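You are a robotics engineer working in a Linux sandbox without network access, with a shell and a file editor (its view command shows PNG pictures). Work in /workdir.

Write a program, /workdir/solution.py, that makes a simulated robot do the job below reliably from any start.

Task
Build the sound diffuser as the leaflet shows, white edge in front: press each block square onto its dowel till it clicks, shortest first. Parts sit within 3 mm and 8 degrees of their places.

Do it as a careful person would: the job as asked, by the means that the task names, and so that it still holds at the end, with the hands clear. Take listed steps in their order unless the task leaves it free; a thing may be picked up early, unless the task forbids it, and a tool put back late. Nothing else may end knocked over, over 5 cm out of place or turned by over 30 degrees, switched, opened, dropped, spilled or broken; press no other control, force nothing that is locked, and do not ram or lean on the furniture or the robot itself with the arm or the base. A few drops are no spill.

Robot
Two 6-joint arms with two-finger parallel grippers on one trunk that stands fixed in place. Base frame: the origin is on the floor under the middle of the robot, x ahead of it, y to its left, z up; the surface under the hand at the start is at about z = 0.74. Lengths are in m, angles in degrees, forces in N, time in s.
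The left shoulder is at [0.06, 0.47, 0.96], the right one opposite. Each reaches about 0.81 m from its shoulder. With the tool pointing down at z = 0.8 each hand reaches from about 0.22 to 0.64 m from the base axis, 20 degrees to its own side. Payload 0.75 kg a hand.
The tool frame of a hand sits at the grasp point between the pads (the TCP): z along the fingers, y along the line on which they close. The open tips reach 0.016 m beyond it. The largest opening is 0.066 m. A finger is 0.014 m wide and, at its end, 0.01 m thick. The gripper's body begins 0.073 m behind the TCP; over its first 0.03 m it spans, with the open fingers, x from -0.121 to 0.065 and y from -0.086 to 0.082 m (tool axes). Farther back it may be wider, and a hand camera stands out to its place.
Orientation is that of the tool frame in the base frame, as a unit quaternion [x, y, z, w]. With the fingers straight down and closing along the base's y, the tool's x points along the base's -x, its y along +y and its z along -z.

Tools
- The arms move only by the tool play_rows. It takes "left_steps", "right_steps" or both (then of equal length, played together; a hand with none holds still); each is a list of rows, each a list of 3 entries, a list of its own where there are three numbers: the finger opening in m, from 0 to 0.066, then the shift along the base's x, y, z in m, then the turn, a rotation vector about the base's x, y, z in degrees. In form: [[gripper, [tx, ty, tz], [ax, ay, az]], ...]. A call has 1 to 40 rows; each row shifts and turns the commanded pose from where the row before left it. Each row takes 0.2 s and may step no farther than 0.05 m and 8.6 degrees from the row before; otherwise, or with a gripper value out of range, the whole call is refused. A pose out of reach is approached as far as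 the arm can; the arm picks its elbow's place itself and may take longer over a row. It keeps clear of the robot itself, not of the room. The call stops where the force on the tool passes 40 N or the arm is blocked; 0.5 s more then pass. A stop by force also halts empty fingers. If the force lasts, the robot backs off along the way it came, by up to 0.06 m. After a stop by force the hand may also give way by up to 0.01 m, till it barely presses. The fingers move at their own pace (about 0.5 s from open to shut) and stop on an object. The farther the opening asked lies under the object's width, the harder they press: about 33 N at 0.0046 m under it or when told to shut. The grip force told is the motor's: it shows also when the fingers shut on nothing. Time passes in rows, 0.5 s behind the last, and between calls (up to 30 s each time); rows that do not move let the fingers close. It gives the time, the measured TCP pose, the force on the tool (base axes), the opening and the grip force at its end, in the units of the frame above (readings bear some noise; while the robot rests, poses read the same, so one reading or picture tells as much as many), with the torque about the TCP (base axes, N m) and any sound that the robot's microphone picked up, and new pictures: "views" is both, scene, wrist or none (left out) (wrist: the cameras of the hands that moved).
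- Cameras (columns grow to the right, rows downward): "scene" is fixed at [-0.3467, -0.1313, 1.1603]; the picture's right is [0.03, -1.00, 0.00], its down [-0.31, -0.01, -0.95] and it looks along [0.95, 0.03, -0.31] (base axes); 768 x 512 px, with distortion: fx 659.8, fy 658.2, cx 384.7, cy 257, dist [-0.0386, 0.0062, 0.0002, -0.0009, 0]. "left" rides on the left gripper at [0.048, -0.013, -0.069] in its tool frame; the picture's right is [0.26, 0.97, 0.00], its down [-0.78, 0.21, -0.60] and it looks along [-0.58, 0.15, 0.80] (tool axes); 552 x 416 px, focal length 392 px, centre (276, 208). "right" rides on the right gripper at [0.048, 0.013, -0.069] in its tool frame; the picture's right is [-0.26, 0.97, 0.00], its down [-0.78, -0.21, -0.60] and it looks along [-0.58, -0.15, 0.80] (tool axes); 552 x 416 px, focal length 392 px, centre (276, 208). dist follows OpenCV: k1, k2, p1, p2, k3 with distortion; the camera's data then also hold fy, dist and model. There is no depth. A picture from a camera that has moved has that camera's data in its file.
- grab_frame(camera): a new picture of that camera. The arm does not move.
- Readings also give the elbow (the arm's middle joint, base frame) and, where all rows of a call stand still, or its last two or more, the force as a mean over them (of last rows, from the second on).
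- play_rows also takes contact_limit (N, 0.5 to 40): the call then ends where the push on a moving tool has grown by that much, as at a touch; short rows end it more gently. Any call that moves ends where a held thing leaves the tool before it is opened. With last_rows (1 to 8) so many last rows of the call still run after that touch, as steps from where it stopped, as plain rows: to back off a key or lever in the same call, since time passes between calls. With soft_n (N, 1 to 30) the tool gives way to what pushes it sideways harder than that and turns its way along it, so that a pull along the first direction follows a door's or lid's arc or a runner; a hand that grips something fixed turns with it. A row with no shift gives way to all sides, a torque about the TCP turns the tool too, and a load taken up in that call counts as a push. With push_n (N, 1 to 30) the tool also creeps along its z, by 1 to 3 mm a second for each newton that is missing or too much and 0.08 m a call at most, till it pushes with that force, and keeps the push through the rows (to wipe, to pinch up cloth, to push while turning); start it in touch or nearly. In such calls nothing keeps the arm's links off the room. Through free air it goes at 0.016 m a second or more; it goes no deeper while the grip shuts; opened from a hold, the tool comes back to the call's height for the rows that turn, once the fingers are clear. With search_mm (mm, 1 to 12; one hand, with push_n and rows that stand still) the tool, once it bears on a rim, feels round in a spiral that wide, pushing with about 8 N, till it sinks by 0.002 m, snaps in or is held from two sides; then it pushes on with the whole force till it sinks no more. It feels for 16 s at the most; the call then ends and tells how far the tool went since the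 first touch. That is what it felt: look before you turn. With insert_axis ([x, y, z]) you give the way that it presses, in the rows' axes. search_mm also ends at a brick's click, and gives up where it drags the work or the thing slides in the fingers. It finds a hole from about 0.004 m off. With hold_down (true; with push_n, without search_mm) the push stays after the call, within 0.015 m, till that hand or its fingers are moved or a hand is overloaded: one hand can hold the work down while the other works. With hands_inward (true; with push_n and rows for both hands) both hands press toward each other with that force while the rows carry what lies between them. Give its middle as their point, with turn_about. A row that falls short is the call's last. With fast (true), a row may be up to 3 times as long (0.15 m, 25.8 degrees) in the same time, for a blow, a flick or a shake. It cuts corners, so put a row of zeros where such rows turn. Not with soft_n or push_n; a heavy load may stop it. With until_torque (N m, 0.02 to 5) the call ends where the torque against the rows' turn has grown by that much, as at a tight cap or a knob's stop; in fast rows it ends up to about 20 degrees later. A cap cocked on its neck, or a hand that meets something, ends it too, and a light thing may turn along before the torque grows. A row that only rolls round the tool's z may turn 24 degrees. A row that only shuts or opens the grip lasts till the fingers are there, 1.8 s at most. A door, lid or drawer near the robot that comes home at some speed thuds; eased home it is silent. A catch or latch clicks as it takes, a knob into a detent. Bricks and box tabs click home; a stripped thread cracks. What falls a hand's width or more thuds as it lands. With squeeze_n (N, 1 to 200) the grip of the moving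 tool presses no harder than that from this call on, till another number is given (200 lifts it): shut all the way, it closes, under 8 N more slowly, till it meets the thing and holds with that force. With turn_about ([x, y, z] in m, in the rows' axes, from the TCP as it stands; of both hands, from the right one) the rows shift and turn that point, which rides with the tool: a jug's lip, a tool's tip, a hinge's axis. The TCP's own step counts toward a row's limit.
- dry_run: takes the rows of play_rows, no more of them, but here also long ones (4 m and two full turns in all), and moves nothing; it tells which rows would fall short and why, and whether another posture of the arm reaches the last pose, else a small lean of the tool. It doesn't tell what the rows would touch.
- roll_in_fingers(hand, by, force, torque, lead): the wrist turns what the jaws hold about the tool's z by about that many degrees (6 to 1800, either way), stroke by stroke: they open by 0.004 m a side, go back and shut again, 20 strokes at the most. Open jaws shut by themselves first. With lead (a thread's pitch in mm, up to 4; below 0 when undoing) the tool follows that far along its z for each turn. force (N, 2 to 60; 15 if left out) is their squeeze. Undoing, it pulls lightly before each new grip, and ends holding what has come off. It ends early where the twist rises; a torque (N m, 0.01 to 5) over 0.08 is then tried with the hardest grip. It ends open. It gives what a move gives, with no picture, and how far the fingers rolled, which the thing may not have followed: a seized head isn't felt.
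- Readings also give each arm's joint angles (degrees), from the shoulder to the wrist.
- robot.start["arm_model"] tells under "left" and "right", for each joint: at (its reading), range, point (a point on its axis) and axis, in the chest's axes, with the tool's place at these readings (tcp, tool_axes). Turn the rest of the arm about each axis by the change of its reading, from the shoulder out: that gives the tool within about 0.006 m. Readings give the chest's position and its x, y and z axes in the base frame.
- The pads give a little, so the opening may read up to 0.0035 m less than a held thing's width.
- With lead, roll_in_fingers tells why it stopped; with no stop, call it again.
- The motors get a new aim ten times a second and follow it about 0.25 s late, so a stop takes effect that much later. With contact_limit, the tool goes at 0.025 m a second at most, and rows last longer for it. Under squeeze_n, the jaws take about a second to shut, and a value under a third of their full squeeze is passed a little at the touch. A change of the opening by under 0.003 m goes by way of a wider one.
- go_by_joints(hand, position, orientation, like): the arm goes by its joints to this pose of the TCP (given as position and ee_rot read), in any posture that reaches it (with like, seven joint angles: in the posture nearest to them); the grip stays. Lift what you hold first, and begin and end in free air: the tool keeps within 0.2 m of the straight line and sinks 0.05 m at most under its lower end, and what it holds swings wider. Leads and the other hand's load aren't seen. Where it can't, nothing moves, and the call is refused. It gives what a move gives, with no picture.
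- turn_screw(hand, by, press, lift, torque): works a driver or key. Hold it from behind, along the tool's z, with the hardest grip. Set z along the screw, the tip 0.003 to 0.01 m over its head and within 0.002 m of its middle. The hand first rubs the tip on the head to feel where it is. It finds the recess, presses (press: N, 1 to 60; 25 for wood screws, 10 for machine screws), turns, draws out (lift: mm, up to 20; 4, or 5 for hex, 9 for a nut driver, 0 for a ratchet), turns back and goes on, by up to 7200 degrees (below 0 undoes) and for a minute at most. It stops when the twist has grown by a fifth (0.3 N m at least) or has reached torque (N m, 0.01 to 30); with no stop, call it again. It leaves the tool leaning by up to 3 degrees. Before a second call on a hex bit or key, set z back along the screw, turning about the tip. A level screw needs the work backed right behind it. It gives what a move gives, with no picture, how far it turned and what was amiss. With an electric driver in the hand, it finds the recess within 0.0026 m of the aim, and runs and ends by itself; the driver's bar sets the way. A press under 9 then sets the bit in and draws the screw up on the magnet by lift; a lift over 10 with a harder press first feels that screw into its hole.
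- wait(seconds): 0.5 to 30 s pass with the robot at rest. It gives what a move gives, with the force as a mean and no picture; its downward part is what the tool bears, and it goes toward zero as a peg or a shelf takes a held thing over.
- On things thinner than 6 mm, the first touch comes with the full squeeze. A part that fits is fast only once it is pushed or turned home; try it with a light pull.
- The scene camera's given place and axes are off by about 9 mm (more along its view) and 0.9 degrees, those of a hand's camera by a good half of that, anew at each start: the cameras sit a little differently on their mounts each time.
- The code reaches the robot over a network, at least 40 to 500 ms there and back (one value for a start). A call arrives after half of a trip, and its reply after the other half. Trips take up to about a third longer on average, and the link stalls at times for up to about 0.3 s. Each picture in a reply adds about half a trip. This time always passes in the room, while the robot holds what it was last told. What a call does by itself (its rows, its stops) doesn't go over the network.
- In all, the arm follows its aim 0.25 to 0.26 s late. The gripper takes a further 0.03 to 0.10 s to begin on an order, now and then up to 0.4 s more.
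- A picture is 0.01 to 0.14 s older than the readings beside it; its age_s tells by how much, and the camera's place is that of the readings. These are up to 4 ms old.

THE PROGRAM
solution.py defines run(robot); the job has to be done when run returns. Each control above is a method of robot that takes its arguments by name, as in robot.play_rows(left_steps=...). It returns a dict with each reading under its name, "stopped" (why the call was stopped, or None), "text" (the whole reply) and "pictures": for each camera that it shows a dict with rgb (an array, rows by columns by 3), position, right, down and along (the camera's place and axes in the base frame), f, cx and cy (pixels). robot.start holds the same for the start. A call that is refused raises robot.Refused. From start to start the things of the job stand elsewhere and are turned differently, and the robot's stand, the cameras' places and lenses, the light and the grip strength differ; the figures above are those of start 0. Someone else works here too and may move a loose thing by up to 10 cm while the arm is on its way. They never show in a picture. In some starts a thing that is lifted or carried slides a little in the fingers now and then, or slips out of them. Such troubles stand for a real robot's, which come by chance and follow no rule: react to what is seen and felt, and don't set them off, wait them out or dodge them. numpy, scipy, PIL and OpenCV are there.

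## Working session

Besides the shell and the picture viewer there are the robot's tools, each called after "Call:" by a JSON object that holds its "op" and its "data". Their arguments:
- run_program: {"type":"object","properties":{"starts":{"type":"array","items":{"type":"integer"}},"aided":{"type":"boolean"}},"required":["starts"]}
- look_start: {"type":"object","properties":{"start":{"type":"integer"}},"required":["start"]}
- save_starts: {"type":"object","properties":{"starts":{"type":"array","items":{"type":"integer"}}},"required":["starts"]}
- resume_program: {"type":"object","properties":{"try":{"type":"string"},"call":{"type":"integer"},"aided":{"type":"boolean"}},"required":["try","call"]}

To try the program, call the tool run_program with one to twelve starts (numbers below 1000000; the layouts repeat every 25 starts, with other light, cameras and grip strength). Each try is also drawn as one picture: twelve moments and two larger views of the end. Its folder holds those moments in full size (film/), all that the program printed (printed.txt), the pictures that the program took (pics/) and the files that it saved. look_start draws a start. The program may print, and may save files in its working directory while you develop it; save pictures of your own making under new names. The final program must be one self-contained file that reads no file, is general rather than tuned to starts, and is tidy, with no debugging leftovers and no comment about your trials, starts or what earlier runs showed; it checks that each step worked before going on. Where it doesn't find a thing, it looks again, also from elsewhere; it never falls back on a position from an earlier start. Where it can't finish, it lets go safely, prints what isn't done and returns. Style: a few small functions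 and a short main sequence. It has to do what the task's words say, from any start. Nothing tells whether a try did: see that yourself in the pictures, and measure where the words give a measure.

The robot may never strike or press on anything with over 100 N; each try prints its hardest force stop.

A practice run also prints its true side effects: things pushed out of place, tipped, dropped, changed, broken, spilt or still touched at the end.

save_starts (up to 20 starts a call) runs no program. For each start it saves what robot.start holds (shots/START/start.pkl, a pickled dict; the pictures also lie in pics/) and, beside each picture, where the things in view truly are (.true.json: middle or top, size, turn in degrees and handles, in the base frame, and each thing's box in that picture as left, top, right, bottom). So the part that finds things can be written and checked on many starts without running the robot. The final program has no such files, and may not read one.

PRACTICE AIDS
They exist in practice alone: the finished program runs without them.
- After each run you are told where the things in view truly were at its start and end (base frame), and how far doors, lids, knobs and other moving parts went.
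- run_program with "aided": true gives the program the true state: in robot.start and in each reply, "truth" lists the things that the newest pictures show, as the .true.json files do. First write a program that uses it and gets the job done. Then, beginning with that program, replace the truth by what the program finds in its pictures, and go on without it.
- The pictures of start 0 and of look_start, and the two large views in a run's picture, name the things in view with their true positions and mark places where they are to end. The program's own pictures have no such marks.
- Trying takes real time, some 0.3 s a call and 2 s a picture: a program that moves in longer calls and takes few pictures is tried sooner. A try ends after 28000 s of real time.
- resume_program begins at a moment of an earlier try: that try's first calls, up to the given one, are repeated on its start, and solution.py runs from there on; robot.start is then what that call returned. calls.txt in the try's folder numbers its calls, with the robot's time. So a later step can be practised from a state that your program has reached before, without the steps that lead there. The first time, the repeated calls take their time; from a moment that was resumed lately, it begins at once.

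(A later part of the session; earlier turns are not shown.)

```bash
cd /workdir && cat src/c_arm.py
```

```text
# Moving

JOINTS = [0, 1, 3, 4, 5, 6]
PLAY = rad([0.22, 0.8, 0.36, 0.03, 0.03, 0.1])  # how far friction holds each joint behind its command
ERROR_SPREAD = np.r_[rad([1, 0.8, 0.8, 2, 1.5, 2.5]), [0.001] * 3, [0.005] * 3]
LINK, HAND, STRETCH = 0.303, 0.2, 0.585
CLEARANCE, MARGIN, TOUCH = 0.018, 0.014, 10


class Arm:
    """One arm, moved and read in true poses: its joints' offsets and its camera's mount are measured."""

    def __init__(self, robot, side):
        self.robot, self.side, self.reply = robot, side, robot.start
        model, chest = robot.start["arm_model"][side], np.array(robot.start["chest position"])
        self.zero, self.points = rad(model["at"])[JOINTS], np.array(model["point"])[JOINTS] + chest
        self.axes = np.array([axis / norm(axis) for axis in np.array(model["axis"])[JOINTS]])
        self.home = frame(model["tcp"] + chest, Rotation.from_matrix(np.transpose(model["tool_axes"])).as_matrix())
        self.shoulder, self.errors, self.shift, self.calibrated = self.points[1], np.zeros(12), np.zeros(3), False
        self.lag, self.strain, self.ahead = np.zeros(6), np.zeros(6), 0.0
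        self.grip, self.load, self.held, self.sounds, self.popped_at = OPEN, None, HERE, [], np.zeros(3)
        self.angles = self.read_angles()
        picture = robot.start["pictures"][side]
        axes = Rotation.from_matrix(np.transpose([picture[name] for name in ("right", "down", "along")]))
        nominal = inv(self.tool()) @ frame(picture["position"], axes.as_matrix())
        self.mount = find_mount(picture, nominal, self.reading("gripper_width"))

    def forward(self, angles):
        """The tool's pose at these joint angles, and its Jacobian."""
        pose, axes, points = HERE, [], []
        for angle, point, axis in zip(angles - self.zero, self.points, self.axes):
            axes.append(pose[:3, :3] @ axis)
            points.append(apply(pose, point))
            turn = cv2.Rodrigues(axis * angle)[0]
            pose = pose @ frame(point - turn @ point, turn)
        pose = pose @ self.home
        return pose, np.hstack([np.cross(axes, pose[:3, 3] - np.array(points)), axes]).T

    def inverse(self, goal, angles):
        for _ in range(40):
            pose, jacobian = self.forward(angles)
            step = np.linalg.solve(jacobian.T @ jacobian + 1e-5 * np.eye(6), jacobian.T @ gap(goal, pose))
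            angles = angles + step / max(1, abs(step).max() / 0.3)
            if abs(step).max() < 1e-4:
                break
        return angles

    def reading(self, name):
        return self.reply[f"{self.side}_{name}"]

    def read_angles(self):
        read = frame(self.reading("position") + self.shift, Rotation.from_quat(self.reading("ee_rot")).as_matrix())
        return self.inverse(read, rad(self.reading("joint angles"))[JOINTS])

    def tool(self, angles=None, errors=None):
        angles, errors = self.angles if angles is None else angles, self.errors if errors is None else errors
        return self.forward(angles + errors[:6])[0] @ twist(errors[6:])

    def wrist(self, pose):
        """From the shoulder to the wrist."""
        return pose[:3, 3] - HAND * pose[:3, 2] - self.shoulder

    def azimuth(self, pose):
        return np.arctan2(*self.wrist(pose)[1::-1])

    def roll(self, pose):
        """How far the camera looks to the left of the line from the shoulder."""
        return wrapped(np.arctan2(-pose[0, 1], pose[1, 1]) - self.azimuth(pose))

    def reaches(self, pose):
        """Whether the arm gets there without straightening its elbow, or its wrist as the hand leans over."""
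        wrist = self.wrist(pose)
        off_trunk = norm((wrist + self.shoulder)[:2]) > 0.2 and apply(pose, (-0.121, 0, -0.09))[0] > 0.21
        if not (off_trunk and 0.25 < norm(wrist) < STRETCH):
            return False
        slope = np.arcsin(wrist[2] / norm(wrist)) - np.arccos(norm(wrist) / (2 * LINK))
        back, aside, along = np.r_[np.cos(slope) * wrist[:2] / norm(wrist[:2]), np.sin(slope)] @ pose[:3, :3]
        bend = np.arccos(along) if back * np.cos(self.roll(pose)) < 0 else np.arcsin(abs(aside))
        return rad(17) < bend < rad(120) and abs(self.roll(pose)) < rad(140)

    def drawn_in(self, pose):
        """The pose, shifted level toward the shoulder as far as is needed to reach it."""
        wrist = self.wrist(pose)
        share = np.sqrt(max((STRETCH + 0.007) ** 2 - wrist[2] ** 2, 0)) / norm(wrist[:2])
        return level(*wrist[:2] * min(share - 1, 0), 0) @ pose

    def play(self, steps, **options):
        rows = [[self.grip, step[:3].tolist(), np.degrees(step[3:]).tolist()] for step in steps]
        try:
            self.reply = self.robot.play_rows(**{f"{self.side}_steps": rows}, **options)
        except self.robot.Refused as refusal:
            raise Mishap(refusal) from refusal
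        self.angles = self.read_angles()
        heard = re.findall("snap|pop", str(self.reply.get("heard")))
        self.sounds += heard
        if "pop" in heard:
            self.popped_at = (self.tool() @ self.held)[:3, 3]
        if self.reply["stopped"]:
            self.lag, self.strain, self.ahead = np.zeros(6), np.zeros(6), 0.0
        if self.load and abs(self.reading("gripper_width") - SIDE) > 0.006:
            self.load = None
            raise Mishap("the block is not in the fingers")
        if self.reply["stopped"] and "search_mm" not in options:
            raise Mishap(self.reply["stopped"])

    def follow(self, poses, pace=0.03, rest=0, **options):
        """Moves through the poses, and gives the joint angles aimed at. A joint that turns back first crosses its play."""
        angles, steps = self.angles, []
        aim = self.forward(angles + self.lag + self.strain)[0]
        self.strain, self.ahead = np.zeros(6), 0.0
        for pose in poses:
            goal = self.drawn_in(pose) @ inv(twist(self.errors[6:]))
            start, angles = angles, self.inverse(goal, angles + self.errors[:6]) - self.errors[:6]
            lag = np.where(abs(angles - start) > rad(0.08), np.sign(angles - start) * PLAY, self.lag)
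            for stop in [start, angles] if not steps and (lag != self.lag).any() else [angles]:
                last, aim = aim, self.forward(stop + lag)[0]
                way = gap(aim, last)
                count = int(max(norm(way[:3]) / (0.03 if stop is start else pace), norm(way[3:]) / rad(7.5))) + 1
                steps += [way / count] * count
            self.lag = lag
        steps += [np.zeros(6)] * rest
        while len(steps) > 40:
            self.play(steps[:35])
            steps = steps[35:]
        self.play(steps, **options)
        return angles

    def expect_free(self):
        if self.reading("ft_force")[2] > TOUCH:
            raise Mishap(f"the {self.side} hand has come down on something")

    def push(self, pose):
        """Steps toward a pose, keeping up the push: the command stays ahead by what the hand falls short."""
        strain, ahead, self.strain = self.strain, self.ahead, np.zeros(6)
        aimed = self.follow([pose], pace=0.008)
        self.ahead = max(0, ahead + self.tool()[2, 3] - pose[2, 3])
        self.strain = (strain + aimed - self.angles) * (self.ahead > 0.002)

    def ease(self, keep):
        """Takes the push off, but for so much of the command's lead."""
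        if self.ahead > keep + 0.001:
            self.play([DOWN * (keep - self.ahead)])
        self.strain, self.ahead = np.zeros(6), 0.0

    def set_grip(self, opening):
        self.grip = opening
        self.play([np.zeros(6)] * 3)

    def view(self):
        if self.side not in (self.reply.get("pictures") or {}):
            self.play([np.zeros(6)], views="wrist")
        view = View(self.reply["pictures"][self.side], self.tool() @ self.mount)
        view.mask_fingers(self.tool(), self.reading("gripper_width"))
        return view

    def height_over(self, goal):
        return (self.tool() @ self.held - goal)[2, 3]

    def clicked(self, since):
        """A block snaps as it takes hold, and pops as it comes loose."""
        return self.sounds[since:][-1:] == ["snap"]

    def outer_points(self):
        points = hand_points(max(self.grip, SIDE))
        if self.load:
            corners = BLOCK[self.load].corners
            points = np.vstack([points, apply(self.held, (corners + corners[:, None]).reshape(-1, 3) / 2)])
        return points

    def travel(self, goal, ground, **options):
        """Goes over what stands in the way, then gently down to the goal or as near above it as is clear."""
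        start, goal, points = self.tool(), self.drawn_in(goal), self.outer_points()
        swing = self.roll(goal) - self.roll(start) + self.azimuth(goal) - self.azimuth(start)
        way = gap(moved(goal, np.r_[0, 0, 0, 0, 0, -swing]), start)
        count = int(max(norm(way[:3]) / 0.025, (norm(way[3:]) + abs(swing)) / rad(7))) + 2
        poses = [self.drawn_in(moved(moved(start, share * way), np.r_[0, 0, 0, 0, 0, share * swing]))
                 for share in np.linspace(0, 1, count)]
        line, clouds = np.array([pose[2, 3] for pose in poses]), [apply(pose, points) for pose in poses]
        least = line + CLEARANCE - [min(ground.headroom(at, MARGIN), at[:, 2].min() - ground.ceiling) for at in clouds]
        spread = np.max([least, np.r_[least[1:], 0], np.r_[0, least[:-1]]], 0)
        hump = np.minimum(np.maximum.accumulate(spread), np.maximum.accumulate(spread[::-1])[::-1])
        path = [raised(pose, max(lift, 0)) for pose, lift in zip(poses, hump - line)]
        path = path[:1] * 2 * int(hump[0] > line[0]) + path[1:]
        end = raised(goal, max(CLEARANCE - ground.headroom(clouds[-1], MARGIN), 0))
        drop = path[-1][2, 3] - end[2, 3]
        for height in np.linspace(drop, 0, max(int(drop / CLEARANCE), 0) + 2)[1:]:
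            self.follow(path + [raised(end, height)], rest=int(height == 0), **options if height == 0 else {})
            self.expect_free()
            path = []
        if norm(gap(self.drawn_in(end), self.tool())[:3]) > 0.03:
            raise Mishap(f"the {self.side} arm fell short")

    def displace(self, shift):
        """Shifts the arm's model, so that it sees things where the other arm does."""
        self.shift, self.points, self.home = self.shift + shift, self.points + shift, level(*shift) @ self.home
        self.shoulder = self.points[1]

    def calibrate(self, sightings, target, swing):
        """Fits the errors to sightings (joint angles, fit in the tool frame) of a level thing. Gives its pose."""
        floor = np.diag(np.square([0.0005] * 3 + [0.003] * 3))
        weights = [np.linalg.cholesky(inv(inv(seen.information + np.eye(6)) + floor)).T for _, seen in sightings]
        spread = np.r_[ERROR_SPREAD, 0.05, 0.05, 0.0005, swing]

        def misfit(x):
            back = inv(target @ level(*(x * spread)[12:]))
            return np.concatenate([x] + [weight @ untwist(back @ self.tool(angles, (x * spread)[:12]) @ seen.pose)
                                         for (angles, seen), weight in zip(sightings, weights)])

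        start = np.r_[self.errors / ERROR_SPREAD, np.zeros(4)]
        x = least_squares(misfit, start, loss="soft_l1", f_scale=2, ftol=1e-4, max_nfev=20).x * spread
        self.errors = x[:12]
        return target @ level(*x[12:])
```

```bash
cd /workdir && cat src/d_bench.py
```

```text
# Knowing the bench

CALIBRATION_VIEWS = [(0, 5, 0.24), (30, 20, 0.27), (-35, 0, 0.22), (0, -12, 0.2), (-10, 25, 0.24), (15, 10, 0.2)]
STATIONS = sorted(product((-0.15, -0.05, 0.05, 0.15, 0.26, 0.36), (-0.16, -0.08, 0.04)),
                  key=lambda station: np.hypot(station[0], station[1] + 0.09))


class Bench:
    """What is known of the work: the base with its built cells, the tray and the loose blocks."""

    def __init__(self, robot):
        self.arms, self.parked = [Arm(robot, side) for side in ("right", "left")], set()
        self.base, self.tray, self.leaflet, self.built, self.blocks, self.vacated = None, None, [], set(), [], None
        self.surveyed, self.alarmed, self.allowance, self.unmended = False, False, 0.028, 0

    def loose(self, without=None):
        return [block.part() for block in self.blocks if block is not without]

    def standing(self, kind):
        return [block for block in self.blocks if block.kind == kind and not block.lies()]

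    def parts(self, without=None):
        return placed(base_parts(self.built), self.base) + self.loose(without)

    def ground(self, without=None):
        """Until the blocks are surveyed, the longest one might stand anywhere."""
        if self.base is None:
            return Ground([], TABLE + 0.2, TABLE)
        floor = TRAY_TOP if self.surveyed else TRAY_TOP + HEIGHT["long"] + 0.01
        ceiling = max([TRAY_TOP] + [block.corners()[:, 2].max() for block in self.blocks])
        return Ground(self.parts(without) + self.leaflet, without.footprint()[2, 3] if without else floor, ceiling)

    def missing(self):
        needed = Counter(kind for cell, kind in PLAN.items() if cell not in self.built)
        return needed - Counter(block.kind for block in self.blocks)

    def unfastened(self):
        """How many of the built blocks have come loose, by the sounds."""
        return len(self.built) - sum(arm.sounds.count("snap") - arm.sounds.count("pop") for arm in self.arms)

    def park(self, arm):
        if arm not in self.parked:
            inward = -np.sign(arm.shoulder[1])
            arm.travel(hand_pose(arm.shoulder + (0.26, 0.12 * inward, 0.1), 0.4 * inward), self.ground())
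            self.parked.add(arm)

    def make_way(self, arm):
        for other in self.arms:
            if other is not arm:
                self.park(other)
        self.parked.discard(arm)


def bearing_to(arm, point):
    return np.arctan2(*(point - arm.shoulder)[1::-1])


def look_at(arm, bench, point, bearing, lean, distance):
    """Takes a picture of a point, from farther off where that isn't clear, and leaning more where it's far away."""
    bench.make_way(arm)
    ground, outward = bench.ground(), np.sign(np.cos(bearing - bearing_to(arm, point)))
    for tilt in lean + outward * rad(np.arange(0, 21, 4)):
        for far in distance + np.arange(0, 0.15, 0.01):
            pose = hand_pose(point, bearing, tilt) @ frame(-apply(arm.mount, (0, -0.18 * far, far)))
            if ground.headroom(apply(pose, arm.outer_points()), MARGIN) > CLEARANCE:
                break
        if norm(arm.wrist(pose)) < STRETCH + 0.03:
            break
    arm.travel(pose, ground, views="wrist")
    return arm.view()


def search_views(bench):
    """The hands' pictures from where they are, then from over the whole bench."""
    yield from (arm.view() for arm in bench.arms)
    for y in (-0.15, 0, -0.3, 0.15, 0.3):
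        arm, point = min(bench.arms, key=lambda arm: abs(arm.shoulder[1] - y)), np.array([0.55, y, TABLE])
        yield look_at(arm, bench, point, bearing_to(arm, point), 0, 0.35)


def find_base(bench):
    for view in search_views(bench):
        eye, sight = view.pose[:3, 3], view.pose[:3, 2]
        middle = eye + sight * (TABLE - eye[2]) / min(sight[2], -0.5)
        for yaw in (-55, 25):
            seen = locate(view, base_parts(bench.built), level(*middle[:2], TABLE, rad(yaw)), 0.2, 40)
            if seen.quality > 0.65 and seen.count > 250:
                bench.base = level(*seen.pose[:2, 3], TABLE, heading(seen.pose))
                bench.leaflet = bench.leaflet or placed(LEAFLET_SLOPE, bench.base)
                bench.arms.sort(key=lambda arm: apply(inv(bench.base), arm.shoulder)[1])
                return
    raise Mishap("the base is not to be seen")


def calibrate(arm, bench, parts, pose, bearing, swing):
    """Measures the arm's errors by looking at a thing, whose heading may be off by the swing. Gives the thing's pose."""
    sightings = []
    for turn, lean, distance in CALIBRATION_VIEWS:
        view = look_at(arm, bench, pose[:3, 3] + (0, 0, PLATE), bearing + rad(turn), rad(lean), distance)
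        seen = locate(view, parts, pose, 0.025 if len(sightings) > 1 else 0.045, 9)
        if seen.quality > 0.6 and seen.count > 200:
            sightings.append((arm.angles, seen._replace(pose=inv(arm.tool()) @ seen.pose)))
            pose = arm.calibrate(sightings, pose, swing)
    if len(sightings) < 3 or max(norm(gap(arm.tool(at) @ seen.pose, pose)[:3]) for at, seen in sightings) > 0.005:
        arm.errors, bench.base = np.zeros(12), None
        raise Mishap(f"the {arm.side} camera doesn't find its bearings")
    arm.calibrated = True
    return pose


def tray_under(bench):
    """The tray's pose from the rows of blocks on it. The outermost block on each side may be astray."""
    turns = [wrapped(heading(block.pose) - heading(bench.base), np.pi / 2) for block in bench.blocks]
    axes = level(0, 0, TABLE, heading(bench.base) + np.median(turns))
    places = np.sort([apply(inv(axes), block.pose[:3, 3])[:2] for block in bench.blocks], axis=0)
    return axes @ level(*(places[1] + places[-2]) / 2, 0)


def survey_points(bench):
    """Places to look at: over the tray, or over where it's thought to be, and then all round."""
    for arm, (x, y) in product([arm for arm in bench.arms if arm.calibrated], STATIONS):
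        centre = bench.tray
        if centre is None:
            centre = tray_under(bench) if len(bench.blocks) > 3 else bench.base @ level(-0.26, 0.05, 0)
        point = apply(centre, (x, y, 0.03))
        if norm(point[:2]) > 0.27 and norm((point - arm.shoulder)[:2]) < 0.85:
            yield arm, point


def add_blocks(bench, view, point, views, fallen):
    """Adds the missing blocks that a picture shows, and drops those that any of the pictures refutes."""
    bench.blocks += spot_blocks(view, list(bench.missing()), point, 0.22, bench.parts(), fallen)
    bench.blocks = [block for block in bench.blocks if not any(block.overlaps(*part) for part in bench.leaflet)
                    and not any(refutes(view, block, bench.parts(block)) for view in views)]


def survey(bench):
    """Finds all loose blocks anew, from as many places as that takes. Those not soon found may have fallen."""
    views, unsearched, bench.surveyed, bench.blocks = [], [], False, []
    for arm, point in survey_points(bench):
        views.append(look_at(arm, bench, point, bearing_to(arm, point), 0, 0.31))
        unsearched.append((views[-1], point))
        for _ in range(2):
            add_blocks(bench, views[-1], point, views, False)
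        while bench.tray is not None and len(views) > 3 and unsearched and bench.missing():
            add_blocks(bench, *unsearched.pop(0), views, True)
        if len(views) > 1 and not bench.missing():
            break
    for block in bench.blocks:
        if is_level(block.footprint()):
            foot = block.footprint()[2, 3]
            block.pose = raised(block.pose, min(TABLE - foot, TRAY_TOP - foot, key=lambda lift: abs(lift - 0.001)))
    if bench.tray is None:
        if len(bench.blocks) < len(PLAN) - 1:
            raise Mishap("not all blocks are to be seen")
        bench.tray = tray_under(bench)
        bench.leaflet = placed(LEAFLET_SLOPE, level(*bench.base[:3, 3], heading(bench.tray)))
    bench.surveyed = True


def sight_base(arm, bench, cell, lean, facing=quarters(HERE)[1]):
    """Measures the base's pose from near the posture in which a cell is to be built. Tells whether it has moved."""
    point, bearing = apply(bench.base, 0.5 * seat(cell)[:3, 3] + (0, 0, 0.025)), heading(bench.base @ facing)
    view, parts = look_at(arm, bench, point, bearing, min(lean, rad(22)), 0.17), base_parts(bench.built)
    seen = fit(view, parts, bench.base, [0.004] * 3 + [0.01, 0.01, 0.03], bench.loose())
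    if seen.quality < 0.6:
        seen = locate(view, parts, bench.base, 0.12, 30, bench.loose())
    if seen.quality < 0.55 or seen.count < 200:
        bench.base = None
        raise Mishap("the base is not where it was")
    shift, bench.base = gap(seen.pose, bench.base), seen.pose
    return norm(shift[:3]) > 0.012 or norm(shift[3:]) > rad(5)


def sight_block(arm, bench, block, hand):
    """Checks that nothing new stands by a loose block, and measures it from near the hand's pose for taking it."""
    middle, lean = apply(block.pose, (0, 0, 0.6 * HEIGHT[block.kind])), np.clip(-np.arcsin(hand[2, 0]), -0.4, rad(22))
    bearing, kinds = np.arctan2(-hand[0, 1], hand[1, 1]), {other.kind for other in bench.blocks}
    if not bench.alarmed:
        view = look_at(arm, bench, middle, bearing, min(lean, 0), 0.26)
        strays = spot_blocks(view, kinds, middle, 0.1, bench.parts())
        bench.alarmed = any(not stray.overlaps(*bench.leaflet[0]) for stray in strays)
        if bench.alarmed:
            raise Mishap("a block seems to have been moved")
    for turn, distance in ((0, 0.15), (0.3, 0.2)):
        view = look_at(arm, bench, middle, bearing + turn, lean, distance)
        if find_again(view, bench, block):
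            return
    raise Mishap(f"a {block.kind} block is not where it was")


def find_again(view, bench, block):
    """Corrects a block's pose by a picture, and tells whether it's there."""
    near, fallen = block.footprint()[:3, 3], not is_level(block.pose)
    for seen in spot_blocks(view, [block.kind], near, 0.02, bench.parts(block), fallen):
        if seen.lies() == block.lies():
            block.pose = seen.turned_like(block.pose)
            return True
    return False


def find_hole(bench, block):
    """Tells which end of a lying block has the hole, by looking at the end that is easiest to see."""
    looks = [(arm, end, wrapped(np.arctan2(*end[1::-1, 2]) - bearing_to(arm, end[:3, 3])))
             for arm in bench.arms for end in (block.pose, block.reversed())]
    for arm, end, roll in sorted(looks, key=lambda look: abs(look[2]) + 5 * norm(look[1][:3, 3] - look[0].shoulder)):
        if abs(roll) < rad(110):
            block.pose, bearing = end, bearing_to(arm, end[:3, 3]) + 0.7 * roll
            view = look_at(arm, bench, end[:3, 3], bearing, rad(20), 0.18)
            if find_again(view, bench, block) and view.shows(apply(block.pose, ring(0.008, 0)), bench.parts()).all():
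                block.pose = block.pose if shows_hole(view, block.pose) else block.reversed()
                return
    raise Mishap(f"the ends of a fallen {block.kind} block are not to be seen")


def sight_load(arm, bench, least=0.0):
    """Measures how the held block sits in the fingers, and heeds a slide of more than the least."""
    view, tool, shape = arm.view(), arm.tool(), [(BLOCK[arm.load], HERE)]
    spread, fits = [0.003, 0.001, 0.003, 0.006, 0.02, 0.01], []
    for swing, across, down in product((0, -0.15, 0.15), (0, -0.006, 0.006), (0, 0.006, 0.012)):
        guess = tool @ twist([0, 0, 0.009, 0, swing, 0]) @ level(0, 0, -0.009) @ arm.held @ level(across, 0, -down)
        fits.append(fit(view, shape, guess, spread, bench.parts(), (20, 12, 8, 4, 2, 2)))
        if fits[-1].quality > 0.75:
            break
    best = max(fits, key=lambda seen: seen.quality)
    if best.quality > 0.45 and norm(gap(best.pose, tool @ arm.held)[:3]) > least:
        arm.held = inv(tool) @ best.pose
```

```bash
cd /workdir && cat src/e_plan.py
```

```text
# Planning

LEANS = rad(np.arange(0, 61, 4))
DEPTH = 0.018  # of the fingertips below a block's top


def fingertips(height, lean, middle):
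    """The hand's pose with its tips at a height, and its fingers crossing the z axis so far above that."""
    rise = 0.0175 * np.cos(lean) + 0.007 * np.sin(lean)
    return hand_pose(((middle - rise) * np.tan(lean), 0, height + rise), 0, lean)


def grasp(kind, lean):
    """The hand's pose in the frame of a block that it holds."""
    return fingertips(HEIGHT[kind] - DEPTH, lean, DEPTH / 2)


def effort(arm, ground, hand, lift, opening):
    """How awkward it is to bring the hand down to a pose from that far above; endless where it can't be done."""
    if not arm.reaches(hand) or not arm.reaches(raised(hand, lift)):
        return np.inf
    points = apply(hand, hand_points(opening))
    if ground.headroom(points, 0.002) < 0.003:
        return np.inf
    return 0.3 * abs(arm.roll(hand)) + np.clip(1 - ground.headroom(points, 0.008) / 0.006, 0, 1)


def lean_effort(lean):
    return ((lean - rad(15)) / rad(20)) ** 2


def ways_to_take(arm, bench, block):
    """For each lean: the least effort of taking a block, and the block's pose as the hand then faces it."""
    ground = bench.ground(block)
    return [min(((effort(arm, ground, pose @ grasp(block.kind, lean), 0.045, GAPE), pose)
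                 for pose in quarters(block.pose)), key=lambda way: way[0]) for lean in LEANS]


def neighbours(bench, cell):
    """The built cells round a cell, each as the way to it in the base's frame and its height."""
    return [(np.array([other[1] - cell[1], cell[0] - other[0], 0]), HEIGHT[PLAN[other]]) for other in bench.built
            if max(abs(other[0] - cell[0]), abs(other[1] - cell[1])) == 1]


def entry_height(bench, cell):
    return max([DOWEL] + [height for _, height in neighbours(bench, cell)]) + CLEARANCE + 0.004


def ways_to_build(arm, bench, cell):
    """For each lean: the least effort of building a cell, and its seat in the base's frame as the hand faces it."""
    ground, lift = bench.ground(), entry_height(bench, cell)
    return [min(((effort(arm, ground, bench.base @ pose @ grasp(PLAN[cell], lean), lift, AJAR), pose)
                 for pose in quarters(seat(cell))), key=lambda way: way[0]) for lean in LEANS]


def totals(*ways):
    return lean_effort(LEANS) + np.sum([[cost for cost, _ in way] for way in ways], 0)


def plan_direct(bench, cell, building):
    """The builder's best way: its effort, the block, the lean's index and the block's pose."""
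    plans = [(np.inf, None, None, None)]
    for block in bench.standing(PLAN[cell]):
        taking = ways_to_take(bench.arms[0], bench, block)
        costs = totals(taking, building) + norm(block.pose[:3, 3] - bench.arms[0].shoulder)
        plans.append((costs.min(), block, costs.argmin(), taking[costs.argmin()][1]))
    return min(plans, key=lambda plan: plan[0])


def has_room(ground, block):
    corners = block.corners()
    return ground.headroom((corners + corners[:, None]).reshape(-1, 3) / 2 + (0, 0, 0.001), MARGIN + 0.006) > 0


def free_spots(bench):
    ground, marks = bench.ground(), np.linspace(-0.1, 0.1, 7)
    spots = [bench.tray @ level(x, y, TRAY_TOP - TABLE) for x in marks for y in marks]
    return [spot for spot in spots if has_room(ground, Block("short", spot))]


def edge_risk(bench, pose):
    """A block that is let go near the tray's edge may tip over it."""
    return 0.6 * (abs(apply(inv(bench.tray), pose[:3, 3])[:2]) > TRAY_HALF - SIDE).sum()


def plan_move(bench, blocks, onward):
    """The best way for an arm to stand one of these like blocks on a free spot, given each spot's onward effort."""
    plans = [(np.inf, None)]
    spots = [(spot, onward(spot) + edge_risk(bench, spot)) for spot in free_spots(bench)]
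    for arm in bench.arms:
        takings = [(block, ways_to_take(arm, bench, block)) for block in blocks]
        takings = [(block, taking) for block, taking in takings if totals(taking).min() < np.inf]
        for spot, further in sorted(spots, key=lambda spot: spot[1]):
            if takings and further < min(plan[0] for plan in plans):
                putting = ways_to_take(arm, bench, Block(blocks[0].kind, spot))
                for block, taking in takings:
                    costs = totals(taking, putting)
                    best = costs.argmin()
                    move = arm, block, taking[best][1], grasp(block.kind, LEANS[best]), putting[best][1]
                    plans.append((further + costs[best] / 2, move))
    return min(plans, key=lambda plan: plan[0])


def plan_relay(bench, kind, building):
    """The best move that brings a block of this kind to where the builder can take it."""
    def onward(spot):
        return totals(ways_to_take(bench.arms[0], bench, Block(kind, spot)), building).min()

    return plan_move(bench, bench.standing(kind), onward)


def plan_clearing(bench, kind):
    """A move that takes away what stands nearest to a block of this kind."""
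    def distance(pose):
        return min([norm(gap(block.pose, pose)[:2]) for block in bench.blocks
                    if block.kind == kind and block.pose is not pose], default=1)

    for block in sorted(bench.blocks, key=lambda block: distance(block.pose)):
        if distance(block.pose) < 0.11 and not block.lies():
            cost, move = plan_move(bench, [block], lambda spot: 0.3 / distance(spot))
            if cost < np.inf:
                return move
    raise Mishap(f"no {kind} block can be brought to its dowel")


def plan_righting(bench, block):
    """A move that stands a lying block on its hole, or else one that lays it where and how that can be done."""
    posture, ground = lying(block.kind), bench.ground(block)
    holds = [(arm, inv(posture) @ level(along, 0, 0, turn) @ fingertips(SIDE - DEPTH, lean, DEPTH / 2))
             for arm, along, turn, lean in product(bench.arms, {0, min(0.025 - HEIGHT[block.kind] / 2, 0)},
                                                   (0, np.pi), rad([-42, -36, -30, 10, 25, 48, 54, 60]))]

    def efforts(pose):
        return np.array([effort(arm, ground, pose @ hand, 0.045, GAPE) for arm, hand in holds])

    turns = [level(0, 0, 0, turn) for turn in rad(np.arange(0, 360, 30))]
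    goals = [spot @ turn for spot in free_spots(bench) for turn in turns]
    taking = efforts(block.pose)
    standing = np.reshape([efforts(goal) + edge_risk(bench, goal) for goal in goals], (-1, len(holds)))
    costs = taking + standing
    if goals and costs.min() == np.inf:
        goals = [goal @ posture for goal in goals if has_room(ground, Block(block.kind, goal @ posture))]
        laying = np.reshape([efforts(goal) + edge_risk(bench, goal) for goal in goals], (-1, len(holds)))
        costs = taking + laying + (laying + standing.min(0)).min(1, keepdims=True)
    if costs.min(initial=np.inf) < np.inf:
        goal, hold = np.unravel_index(costs.argmin(), costs.shape)
        return holds[hold][0], block, block.pose, holds[hold][1], goals[goal]


def plan_return(arm, bench):
    """Where to put the held block back: where it came from, or on a free spot near by."""
    ground = bench.ground()
    if has_room(ground, Block(arm.load, raised(bench.vacated, 0.015))):
        return bench.vacated
    return min([pose for spot in free_spots(bench) for pose in quarters(spot)] + [bench.vacated], key=lambda spot: (
        effort(arm, ground, spot @ inv(arm.held), 0.045, GAPE) + 10 * (spot is bench.vacated)))


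def plan_tamping(arm, bench, top):
    """The least effort of pressing on a block's top with shut fingers: the spot pressed, and the hand's pose to it."""
    ground, plans = bench.ground(), []
    for x, y, turn, lean in product((0, -0.011, 0.011), (0, -0.011, 0.011), rad(np.arange(0, 360, 45)), LEANS[::2]):
        spot, hand = top @ level(x, y, 0, turn), fingertips(0, lean, 0.007 * np.sin(lean))
        cost = effort(arm, ground, raised(spot @ hand, 0.006), 0.03, 0)
        plans.append((cost + 0.2 * lean_effort(lean) + 20 * np.hypot(x, y), spot, hand))
    return min(plans, key=lambda plan: plan[0])


def plan_drawing(arm, bench):
    """The least effort of gripping a free dowel near the white edge, and the hand's pose for it."""
    ground, plans = bench.ground(), [(np.inf, None)]
    for cell, lean in product({(3, 2), (3, 1), (2, 2)} - bench.built, LEANS):
        hand = bench.base @ quarters(seat(cell))[1] @ fingertips(0.004, lean, 0.005)
        plans.append((effort(arm, ground, hand, 0.03, NARROW) + lean_effort(lean) + 3 * (cell != (3, 2)), hand))
    return min(plans, key=lambda plan: plan[0])


def remoteness(bench, cell):
    return norm(((bench.base @ seat(cell))[:3, 3] - bench.arms[0].shoulder)[:2])


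def overreach(bench):
    """How far the base's open cells lie beyond the builder's easy reach."""
    return max(remoteness(bench, cell) for cell in set(PLAN) - bench.built) - 0.7


def next_cell(bench):
    """Shortest first, and of those the farthest, so that the hand doesn't lean over what is built."""
    return min(set(PLAN) - bench.built, key=lambda cell: (HEIGHT[PLAN[cell]], -remoteness(bench, cell)))
```

```bash
cd /workdir && cat src/f_work.py; cat src/z_debug.py
```

```text
# Working

STEP = 0.006
PATIENCE = 7  # mishaps in a row


def close_on(arm, goal, width):
    """Comes down to a pose and grips a thing of that width."""
    for height in (DEPTH + 0.006, DEPTH / 2, 0):
        arm.follow([raised(goal, height)], pace=0.01)
        arm.expect_free()
    offset = untwist(inv(goal) @ arm.tool()) * (1, 0, 1, 0, 1, 0)
    if norm(offset[:3]) > 0.012:
        raise Mishap(f"the {arm.side} arm fell short")
    arm.set_grip(0)
    if abs(arm.reading("gripper_width") - width + 0.001) > 0.004:
        raise Mishap("the fingers missed")
    return offset


def pick(arm, bench, block, pose, hand):
    """Takes a block, with the hand placed like that to the given one of its poses."""
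    block.pose = pose
    sight_block(arm, bench, block, block.pose @ hand)
    arm.grip = GAPE
    arm.travel(raised(block.pose @ hand, DEPTH + CLEARANCE), bench.ground())
    offset = close_on(arm, block.pose @ hand, SIDE)
    arm.load, arm.held = block.kind, inv(hand @ twist(offset))
    bench.blocks.remove(block)
    bench.vacated, bench.alarmed = block.pose, False


def hover(arm, bench, goal, height):
    """Brings the held block over its goal, however it has come to sit in the fingers."""
    arm.travel(raised(goal, height) @ inv(arm.held), bench.ground(), views="wrist")
    planned = arm.held
    sight_load(arm, bench)
    if norm(gap(arm.held, planned)[:3]) > 0.004:
        arm.follow([raised(goal, height + lift) @ inv(arm.held) for lift in (0.01, 0)], pace=0.01, rest=1)


def lower(arm, goal, ledges, firm):
    """Lowers what is held by steps till it clicks or bears on something.

    Each ledge is a height at which it may catch, and how far aside to aim in order to pass it.
    """
    waits, since = Counter(), len(arm.sounds)
    outward = level(0, 0, 0, arm.azimuth(arm.tool()))[:3, :3]
    while True:
        block, height = arm.tool() @ arm.held, arm.height_over(goal)
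        ledge = max((top for top in ledges if top < height + 0.001), default=-1)
        limit = firm if height < 0.006 else 0.0045 if height < ledge + 0.0015 else 0.012
        if arm.ahead > limit or height < -0.015 or arm.clicked(since):
            return
        way = gap(level(*ledges.get(ledge, (0, 0, 0))) @ raised(goal, height), block)
        forth, sideways, _ = way[:3] @ outward
        step = STEP
        if height < ledge + 0.008 and abs(sideways) > 0.0013 and waits[ledge] < 3:
            waits[ledge], step, forth = waits[ledge] + 1, 0, 0
        way = np.r_[outward @ (0.55 * forth, 0.85 * sideways, -step), 0.5 * way[3:] * (step > 0)]
        arm.push(moved(block, way) @ inv(arm.held))


def back_off(arm, goal):
    arm.follow([raised(goal, arm.height_over(goal) + 0.011) @ inv(arm.held)], pace=0.008)


def release(arm, opening=AJAR + 0.006):
    """Opens the fingers under a light push, which keeps the block down, and draws them up."""
    arm.ease(0.005)
    arm.load = None
    arm.set_grip(opening)
    arm.follow([raised(arm.tool(), DEPTH + 0.015)], pace=0.012)
    arm.grip = OPEN


def put_down(arm, bench, spot):
    try:
        hover(arm, bench, spot, CLEARANCE)
        lower(arm, spot, {}, 0.004)
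        if arm.height_over(spot) > 0.012:
            raise Mishap("the spot is taken")
    except Mishap:
        bench.blocks.append(Block("long", spot))
        raise
    bench.blocks.append(Block(arm.load, level(*gap(arm.tool() @ arm.held, spot)[:2], 0) @ spot))
    release(arm)


def press_home(arm, bench, cell, facing):
    """Presses the held block onto its dowel till it clicks. Where it catches, it is lifted and lowered anew."""
    goal, ledges = bench.base @ facing, {}
    for way, top in neighbours(bench, cell):
        ledges[top] = ledges.get(top, 0) - 0.001 * bench.base[:3, :3] @ way / norm(way) ** 3
    ledges[DOWEL] = level(0, 0, 0, arm.azimuth(goal @ inv(arm.held)))[:3, 0] * -0.0007
    hover(arm, bench, goal, entry_height(bench, cell))
    for attempt in range(6):
        since = len(arm.sounds)
        lower(arm, goal, ledges, 0.02)
        if arm.height_over(goal) > 0.003:
            sight_load(arm, bench, 0.0025)
        if not arm.clicked(since) and arm.height_over(goal) < -0.012:
            break
        if not arm.clicked(since) and arm.height_over(goal) < DOWEL + (0.002 if attempt % 3 == 2 else -0.0008):
            arm.ease(0)
            arm.play([np.zeros(6)] * 6, push_n=14, search_mm=2.5, insert_axis=[0, 0, -1])
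        if arm.clicked(since) and arm.height_over(goal) < 0.006:
            bench.built.add(cell)
            return
        back_off(arm, goal)
    raise Mishap(f"a {PLAN[cell]} block doesn't click")


def mend(arm, bench):
    """Presses on the built blocks, the nearest to the pop first, till what came loose has clicked again."""
    suspects = sorted(bench.built, key=lambda cell: norm(((bench.base @ seat(cell))[:3, 3] - arm.popped_at)[:2]))
    sight_base(arm, bench, suspects[0], rad(15))
    for cell in suspects:
        if bench.unfastened() > bench.unmended:
            cost, spot, hand = plan_tamping(arm, bench, bench.base @ raised(seat(cell), HEIGHT[PLAN[cell]]))
            if cost < np.inf:
                arm.grip, arm.held = 0, inv(hand)
                arm.travel(raised(spot, CLEARANCE) @ hand, bench.ground())
                lower(arm, spot, {}, 0.008)
                back_off(arm, spot)
    arm.grip, bench.unmended = OPEN, bench.unfastened()


def move_block(bench, arm, block, pose, hand, spot):
    pick(arm, bench, block, pose, hand)
    put_down(arm, bench, spot)


def free_a_block(bench, kind):
    """Stands up a fallen block of this kind, or takes away what is in the way of one."""
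    for block in bench.blocks:
        if block.kind == kind and block.lies():
            find_hole(bench, block)
            righting = plan_righting(bench, block)
            if righting:
                return move_block(bench, *righting)
    move_block(bench, *plan_clearing(bench, kind))


def draw_base(arm, bench, excess):
    """Slides the base nearer by a free dowel, so that its far corner comes within reach."""
    if sight_base(arm, bench, (3, 2), rad(20)):
        return
    cost, hand = plan_drawing(arm, bench)
    room = apply(inv(bench.tray), bench.base[:3, 3])[1] + TRAY_HALF
    if cost < np.inf and room > 0.01:
        arm.grip = NARROW
        arm.travel(raised(hand, DEPTH + CLEARANCE), bench.ground())
        close_on(arm, hand, 0.008)
        way = -bench.tray[:3, 1] * min(max(min(excess, 0.04), excess - 0.035), room)
        bench.base = level(*way) @ bench.base
        arm.follow([level(*share * way) @ hand for share in np.linspace(0.2, 1, 5)], pace=0.006)
        release(arm, NARROW)
        sight_base(arm, bench, (3, 2), rad(20))
    bench.allowance = max(bench.allowance, overreach(bench) + 0.015)


def build_next(bench):
    """Builds the next cell, or does what has to come first: draws the base near, passes a block over or frees it."""
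    arm, cell = bench.arms[0], next_cell(bench)
    if overreach(bench) > bench.allowance:
        return draw_base(arm, bench, overreach(bench))
    building = ways_to_build(arm, bench, cell)
    if totals(building).min() == np.inf:
        sight_base(arm, bench, cell, rad(20))
        bench.allowance = 0.01
        raise Mishap(f"the hand can't get to the dowel for a {PLAN[cell]} block")
    cost, block, lean, pose = plan_direct(bench, cell, building)
    if cost > totals(building).min() + 3:
        relay_cost, relay = plan_relay(bench, PLAN[cell], building)
        if relay_cost + 3.5 < cost:
            return move_block(bench, *relay)
    if block is None:
        return free_a_block(bench, PLAN[cell])
    facing = building[lean][1]
    if not sight_base(arm, bench, cell, LEANS[lean], facing):
        pick(arm, bench, block, pose, grasp(block.kind, LEANS[lean]))
        press_home(arm, bench, cell, facing)
        release(arm)


def set_up(bench):
    """Finds and measures whatever isn't known."""
    if bench.base is None:
        find_base(bench)
    builder, helper = bench.arms
    if not builder.calibrated:
        bearing = heading(bench.base) + np.pi / 2
        bench.base = calibrate(builder, bench, base_parts(bench.built), bench.base, bearing, 0.2)
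    if not bench.surveyed:
        survey(bench)
    if not helper.calibrated:
        blocks, bearing = placed(bench.loose(), inv(bench.tray)), bearing_to(helper, bench.tray[:3, 3])
        helper.displace(gap(bench.tray, calibrate(helper, bench, blocks, bench.tray, bearing, 0.001))[:3] * (1, 1, 0))


def let_go(bench):
    """Stands a held block on a free spot, and draws the hands up and open."""
    for arm in bench.arms:
        if arm not in bench.parked:
            if arm.load:
                arm.follow([raised(arm.tool(), 0.02)], pace=0.008)
                put_down(arm, bench, plan_return(arm, bench))
            arm.set_grip(min(arm.reading("gripper_width") + 0.012, OPEN))
            arm.follow([raised(arm.tool(), 0.05)], pace=0.012)
            arm.grip = OPEN


def work_on(bench, afresh):
    """Builds all that is left, and looks the work over. After a mishap it begins by letting go and looking anew."""
    if afresh:
        let_go(bench)
        bench.surveyed = False
    for _ in range(5 * len(PLAN)):
        set_up(bench)
        if bench.unfastened() > bench.unmended:
            mend(bench.arms[0], bench)
        if bench.built == set(PLAN):
            return sight_base(bench.arms[0], bench, (2, 1), 0)
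        build_next(bench)
    raise Mishap("the work doesn't get on")


def succeeds(step, *arguments):
    try:
        step(*arguments)
    except Mishap as mishap:
        print("Trouble:", mishap)
        return False
    return True


def report(bench):
    for row, column in sorted(set(PLAN) - bench.built):
        print(f"Not done: the {PLAN[row, column]} block in row {row + 1} from the back, column {column + 1}.")
    if bench.unfastened() > 0:
        print(f"Not done: {bench.unfastened()} of the blocks came loose and didn't click again.")
    print(f"{len(bench.built)} of {len(PLAN)} blocks are pressed on.")


def run(robot):
    bench, mishaps = Bench(robot), Counter()
    while not succeeds(work_on, bench, bool(mishaps)):
        mishaps[len(bench.built)] += 1
        if mishaps[len(bench.built)] > PATIENCE:
            succeeds(let_go, bench)
            break
    for arm in bench.arms:
        succeeds(bench.park, arm)
    report(bench)
# ---- debugging footer (never in the final file)
import pickle as _pk, time as _tm, traceback as _tb, sys as _sys
np.set_printoptions(precision=1, suppress=True, linewidth=200)
_L = dict(calls=[], events=[], stack=[], n=0, t=0, truth=[], pics=0, bench=None)
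_out = open("log.txt", "w", buffering=1)
def _say(*a):
    print(f"[{len(_L['calls'])} t={_L['t']:.0f}]", "  " * len(_L["stack"]), *a, file=_out)
def _P(p): return f"({p[0,3]*1000:.1f} {p[1,3]*1000:.1f} {p[2,3]*1000:.1f} y{np.degrees(heading(p)):.1f} t{np.degrees(np.arccos(min(1,p[2,2]))):.1f})"
def _true(name, near=None):
    T = [t for t in _L["truth"] if name in t["name"]]
    if near is not None: T.sort(key=lambda t: norm(np.array(t["centre"]) - near))
    return T[0] if T else None
_play = Arm.play
def _logged(self, steps, **o):
    r0 = self.reply
    try:
        _play(self, steps, **o)
    finally:
        r = self.reply
        if r is not r0:
            _L["t"] = r["t"]; _L["truth"] = r.get("truth") or _L["truth"]
            if isinstance(_L["truth"], dict): _L["truth"] = _L["truth"]["things"]
            _L["calls"].append(dict(side=self.side, stack=list(_L["stack"]), tool=self.tool(), held=self.held, load=self.load, angles=self.angles, errors=self.errors, rows=len(steps), steps=np.array(steps), lag=self.lag, o=o, truth=r.get("truth"),
                                    force=self.reading("ft_force"), torque=self.reading("torque"), width=self.reading("gripper_width"), heard=r.get("heard"), t=r["t"], text=r["text"] if "search_mm" in o or r["stopped"] else None))
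            if r.get("heard") or r["stopped"]: _say("HEARD", r.get("heard"), "STOPPED", r["stopped"])
            if "search_mm" in o: _say("SEARCH", [l for l in r["text"].splitlines() if not l.startswith(("left_", "right_", "chest", "truth", "t:"))][:4])
            if _L["stack"] and _L["stack"][-1] in ("lower", "back_off") and "mend" in _L["stack"]:
                _say(f"tip {(self.tool() @ self.held)[:3, 3] * 1000} F {np.array(self.reading('ft_force'))}")
            if self.load and _L["stack"] and _L["stack"][-1] in ("lower", "press_home", "put_down", "back_off") and _L.get("goal") is not None:
                blk = self.tool() @ self.held; e = untwist(inv(_L["goal"]) @ blk); s = ""
                mid = apply(blk, (0, 0, HEIGHT[self.load] / 2)); t = _true(self.load + " block", mid); b = _true("base")
                if t: s += f" true-est {(np.array(t['centre']) - mid) @ _L['goal'][:3,:3] * 1000} tilt {t['tilt']}"
                if t and b and _L.get("facing") is not None:
                    g = level(*b["centre"][:2], TABLE, rad(b["yaw"])) @ _L["facing"]
                    s += f" TRUE mid {apply(inv(g), t['centre']) * 1000 - (0, 0, HEIGHT[self.load] * 500)} yaw {np.degrees(wrapped(rad(t['yaw']) - heading(g), np.pi/2)):.0f}"
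                _say(f"est {e[:3]*1000} {np.degrees(e[3:])} F {np.array(self.reading('ft_force')) @ _L['goal'][:3,:3]}{s}")
Arm.play = _logged
_view = Arm.view
def _viewed(self):
    v = _view(self); _L["view"] = v; _L["pics"] += 1; b = _L["bench"]
    cv2.imwrite(f"v{_L['pics']:03d}.png", v.rgb[:, :, ::-1])
    _L["events"].append(dict(n=_L["pics"], call=len(_L["calls"]), side=self.side, stack=list(_L["stack"]), pose=v.pose, tool=self.tool(), angles=self.angles, shift=self.shift, leaflet=b.leaflet and b.leaflet[0][1], mount=self.mount, errors=self.errors, f=v.f, centre=v.centre, width=self.reading("gripper_width"), load=self.load, held=self.held, truth=_L["truth"],
                             base=b.base, built=set(b.built), tray=b.tray, blocks=[(k.kind, k.pose) for k in b.blocks]))
    _say("picture", _L["pics"], self.side)
    return v
Arm.view = _viewed
_binit = Bench.__init__
def _bi(self, robot): _L["bench"] = self; _binit(self, robot)
Bench.__init__ = _bi
def _wrap(name, before=None, after=None, quiet=False):
    f = globals().get(name)
    if f is None: return
    def g(*a, **k):
        if not quiet: _say(name, before(*a, **k) if before else "")
        _L["stack"].append(name)
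        try: r = f(*a, **k)
        except Mishap as m:
            if not getattr(m, "told", 0): _say("MISHAP", m); m.told = 1
            raise
        finally: _L["stack"].pop()
        if after:
            s = after(r, *a, **k)
            if s: _say(" ->", s)
        return r
    globals()[name] = g
def _terr(name, p, h):
    mid = apply(p, (0, 0, h)); t = _true(name, mid)
    return f" true-est {(np.array(t['centre']) - mid) * 1000} yaw {np.degrees(wrapped(rad(t['yaw']) - heading(p), np.pi/2)):.1f} tilt {t['tilt']}" if t else ""
def _fitted(r, *a, **k):
    if _L["stack"] and _L["stack"][-1] in ("calibrate", "sight_base", "sight_load", "find_tray", "find_base", "inspect"): return f"fit q {r.quality:.2f} n {r.count} {_P(r.pose)}"
_wrap("fit", after=_fitted, quiet=True); _wrap("locate", after=_fitted, quiet=True)
_wrap("find_base")
_wrap("calibrate", lambda arm, *a: arm.side, lambda r, arm, *a: f"{_P(r)} errors {np.degrees(arm.errors[:6])}{_terr('base', r, .021) if arm.side == 'right' else ''}")
_wrap("survey", after=lambda r, b, *a: f"missing {dict(b.missing())} tray {None if b.tray is None else _P(b.tray)}\n" + "        " + " ".join(k.kind + "(%.0f %.0f %.0f)" % tuple(k.footprint()[:3, 3] * 1000) + ("" if is_level(k.pose) else "TILT%.0f" % np.degrees(np.arccos(k.pose[2, 2]))) for k in b.blocks))
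_cal = Arm.calibrate
def _calibrated(self, sightings, target, swing):
    r = _cal(self, sightings, target, swing)
    if len(sightings) > 4: _say("residuals", np.array([norm(gap(self.tool(at) @ seen.pose, r)[:3]) for at, seen in sightings]) * 1000)
    return r
Arm.calibrate = _calibrated
_wrap("sight_base", after=lambda r, arm, b, *a: _P(b.base) + _terr("base", b.base, .021))
_wrap("sight_block", after=lambda r, arm, b, k, *a: _P(k.pose) + _terr(k.kind + " block", k.pose, HEIGHT[k.kind] / 2))
def _sl(arm, *a): _L["held0"] = arm.held; return ""
_wrap("sight_load", _sl, lambda r, arm, *a: (lambda e: f"held changed {e[:3]*1000} {np.degrees(e[3:])}")(untwist(inv(_L["held0"]) @ arm.held)))
_wrap("pick", lambda arm, b, k, pose, hand, *a: f"{arm.side} {k.kind} {_P(pose)} lean {-np.degrees(np.arcsin((pose @ hand)[2, 0])):.0f} roll {np.degrees(arm.roll(pose @ hand)):.0f}")
def _ph(arm, b, cell, facing, *a): _L["goal"], _L["facing"] = b.base @ facing, facing; return f"{cell} {PLAN[cell]}"
_wrap("press_home", _ph)
def _pd(arm, b, spot, *a): _L["goal"], _L["facing"] = spot, None; return _P(spot)
_wrap("put_down", _pd)
for _n in ("lower", "release", "close_on", "move_block", "let_go", "mend", "back_off", "draw_base", "free_a_block", "find_hole", "plan_clearing"): _wrap(_n)
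_wrap("plan_righting", after=lambda r, *a: "none" if r is None else f"{r[0].side} goal {_P(r[4])} lean {-np.degrees(np.arcsin((r[4] @ r[3])[2, 0])):.0f} roll {np.degrees(r[0].roll(r[4] @ r[3])):.0f}")
_wrap("shows_hole", after=lambda r, v, end: f"{r} " + str([np.median(v.colours(apply(end, ring(q, 0))), 0) for q in (0.001, 0.002, 0.003, 0.008)]))
_run = run
def run(robot):
    try: _run(robot)
    except BaseException: _tb.print_exc(file=_out); print(_tb.format_exc()[-600:])
    finally:
        _say("END cpu", round(_tm.process_time()))
        _pk.dump(dict(calls=_L["calls"], events=_L["events"]), open("log.pkl", "wb"))
```

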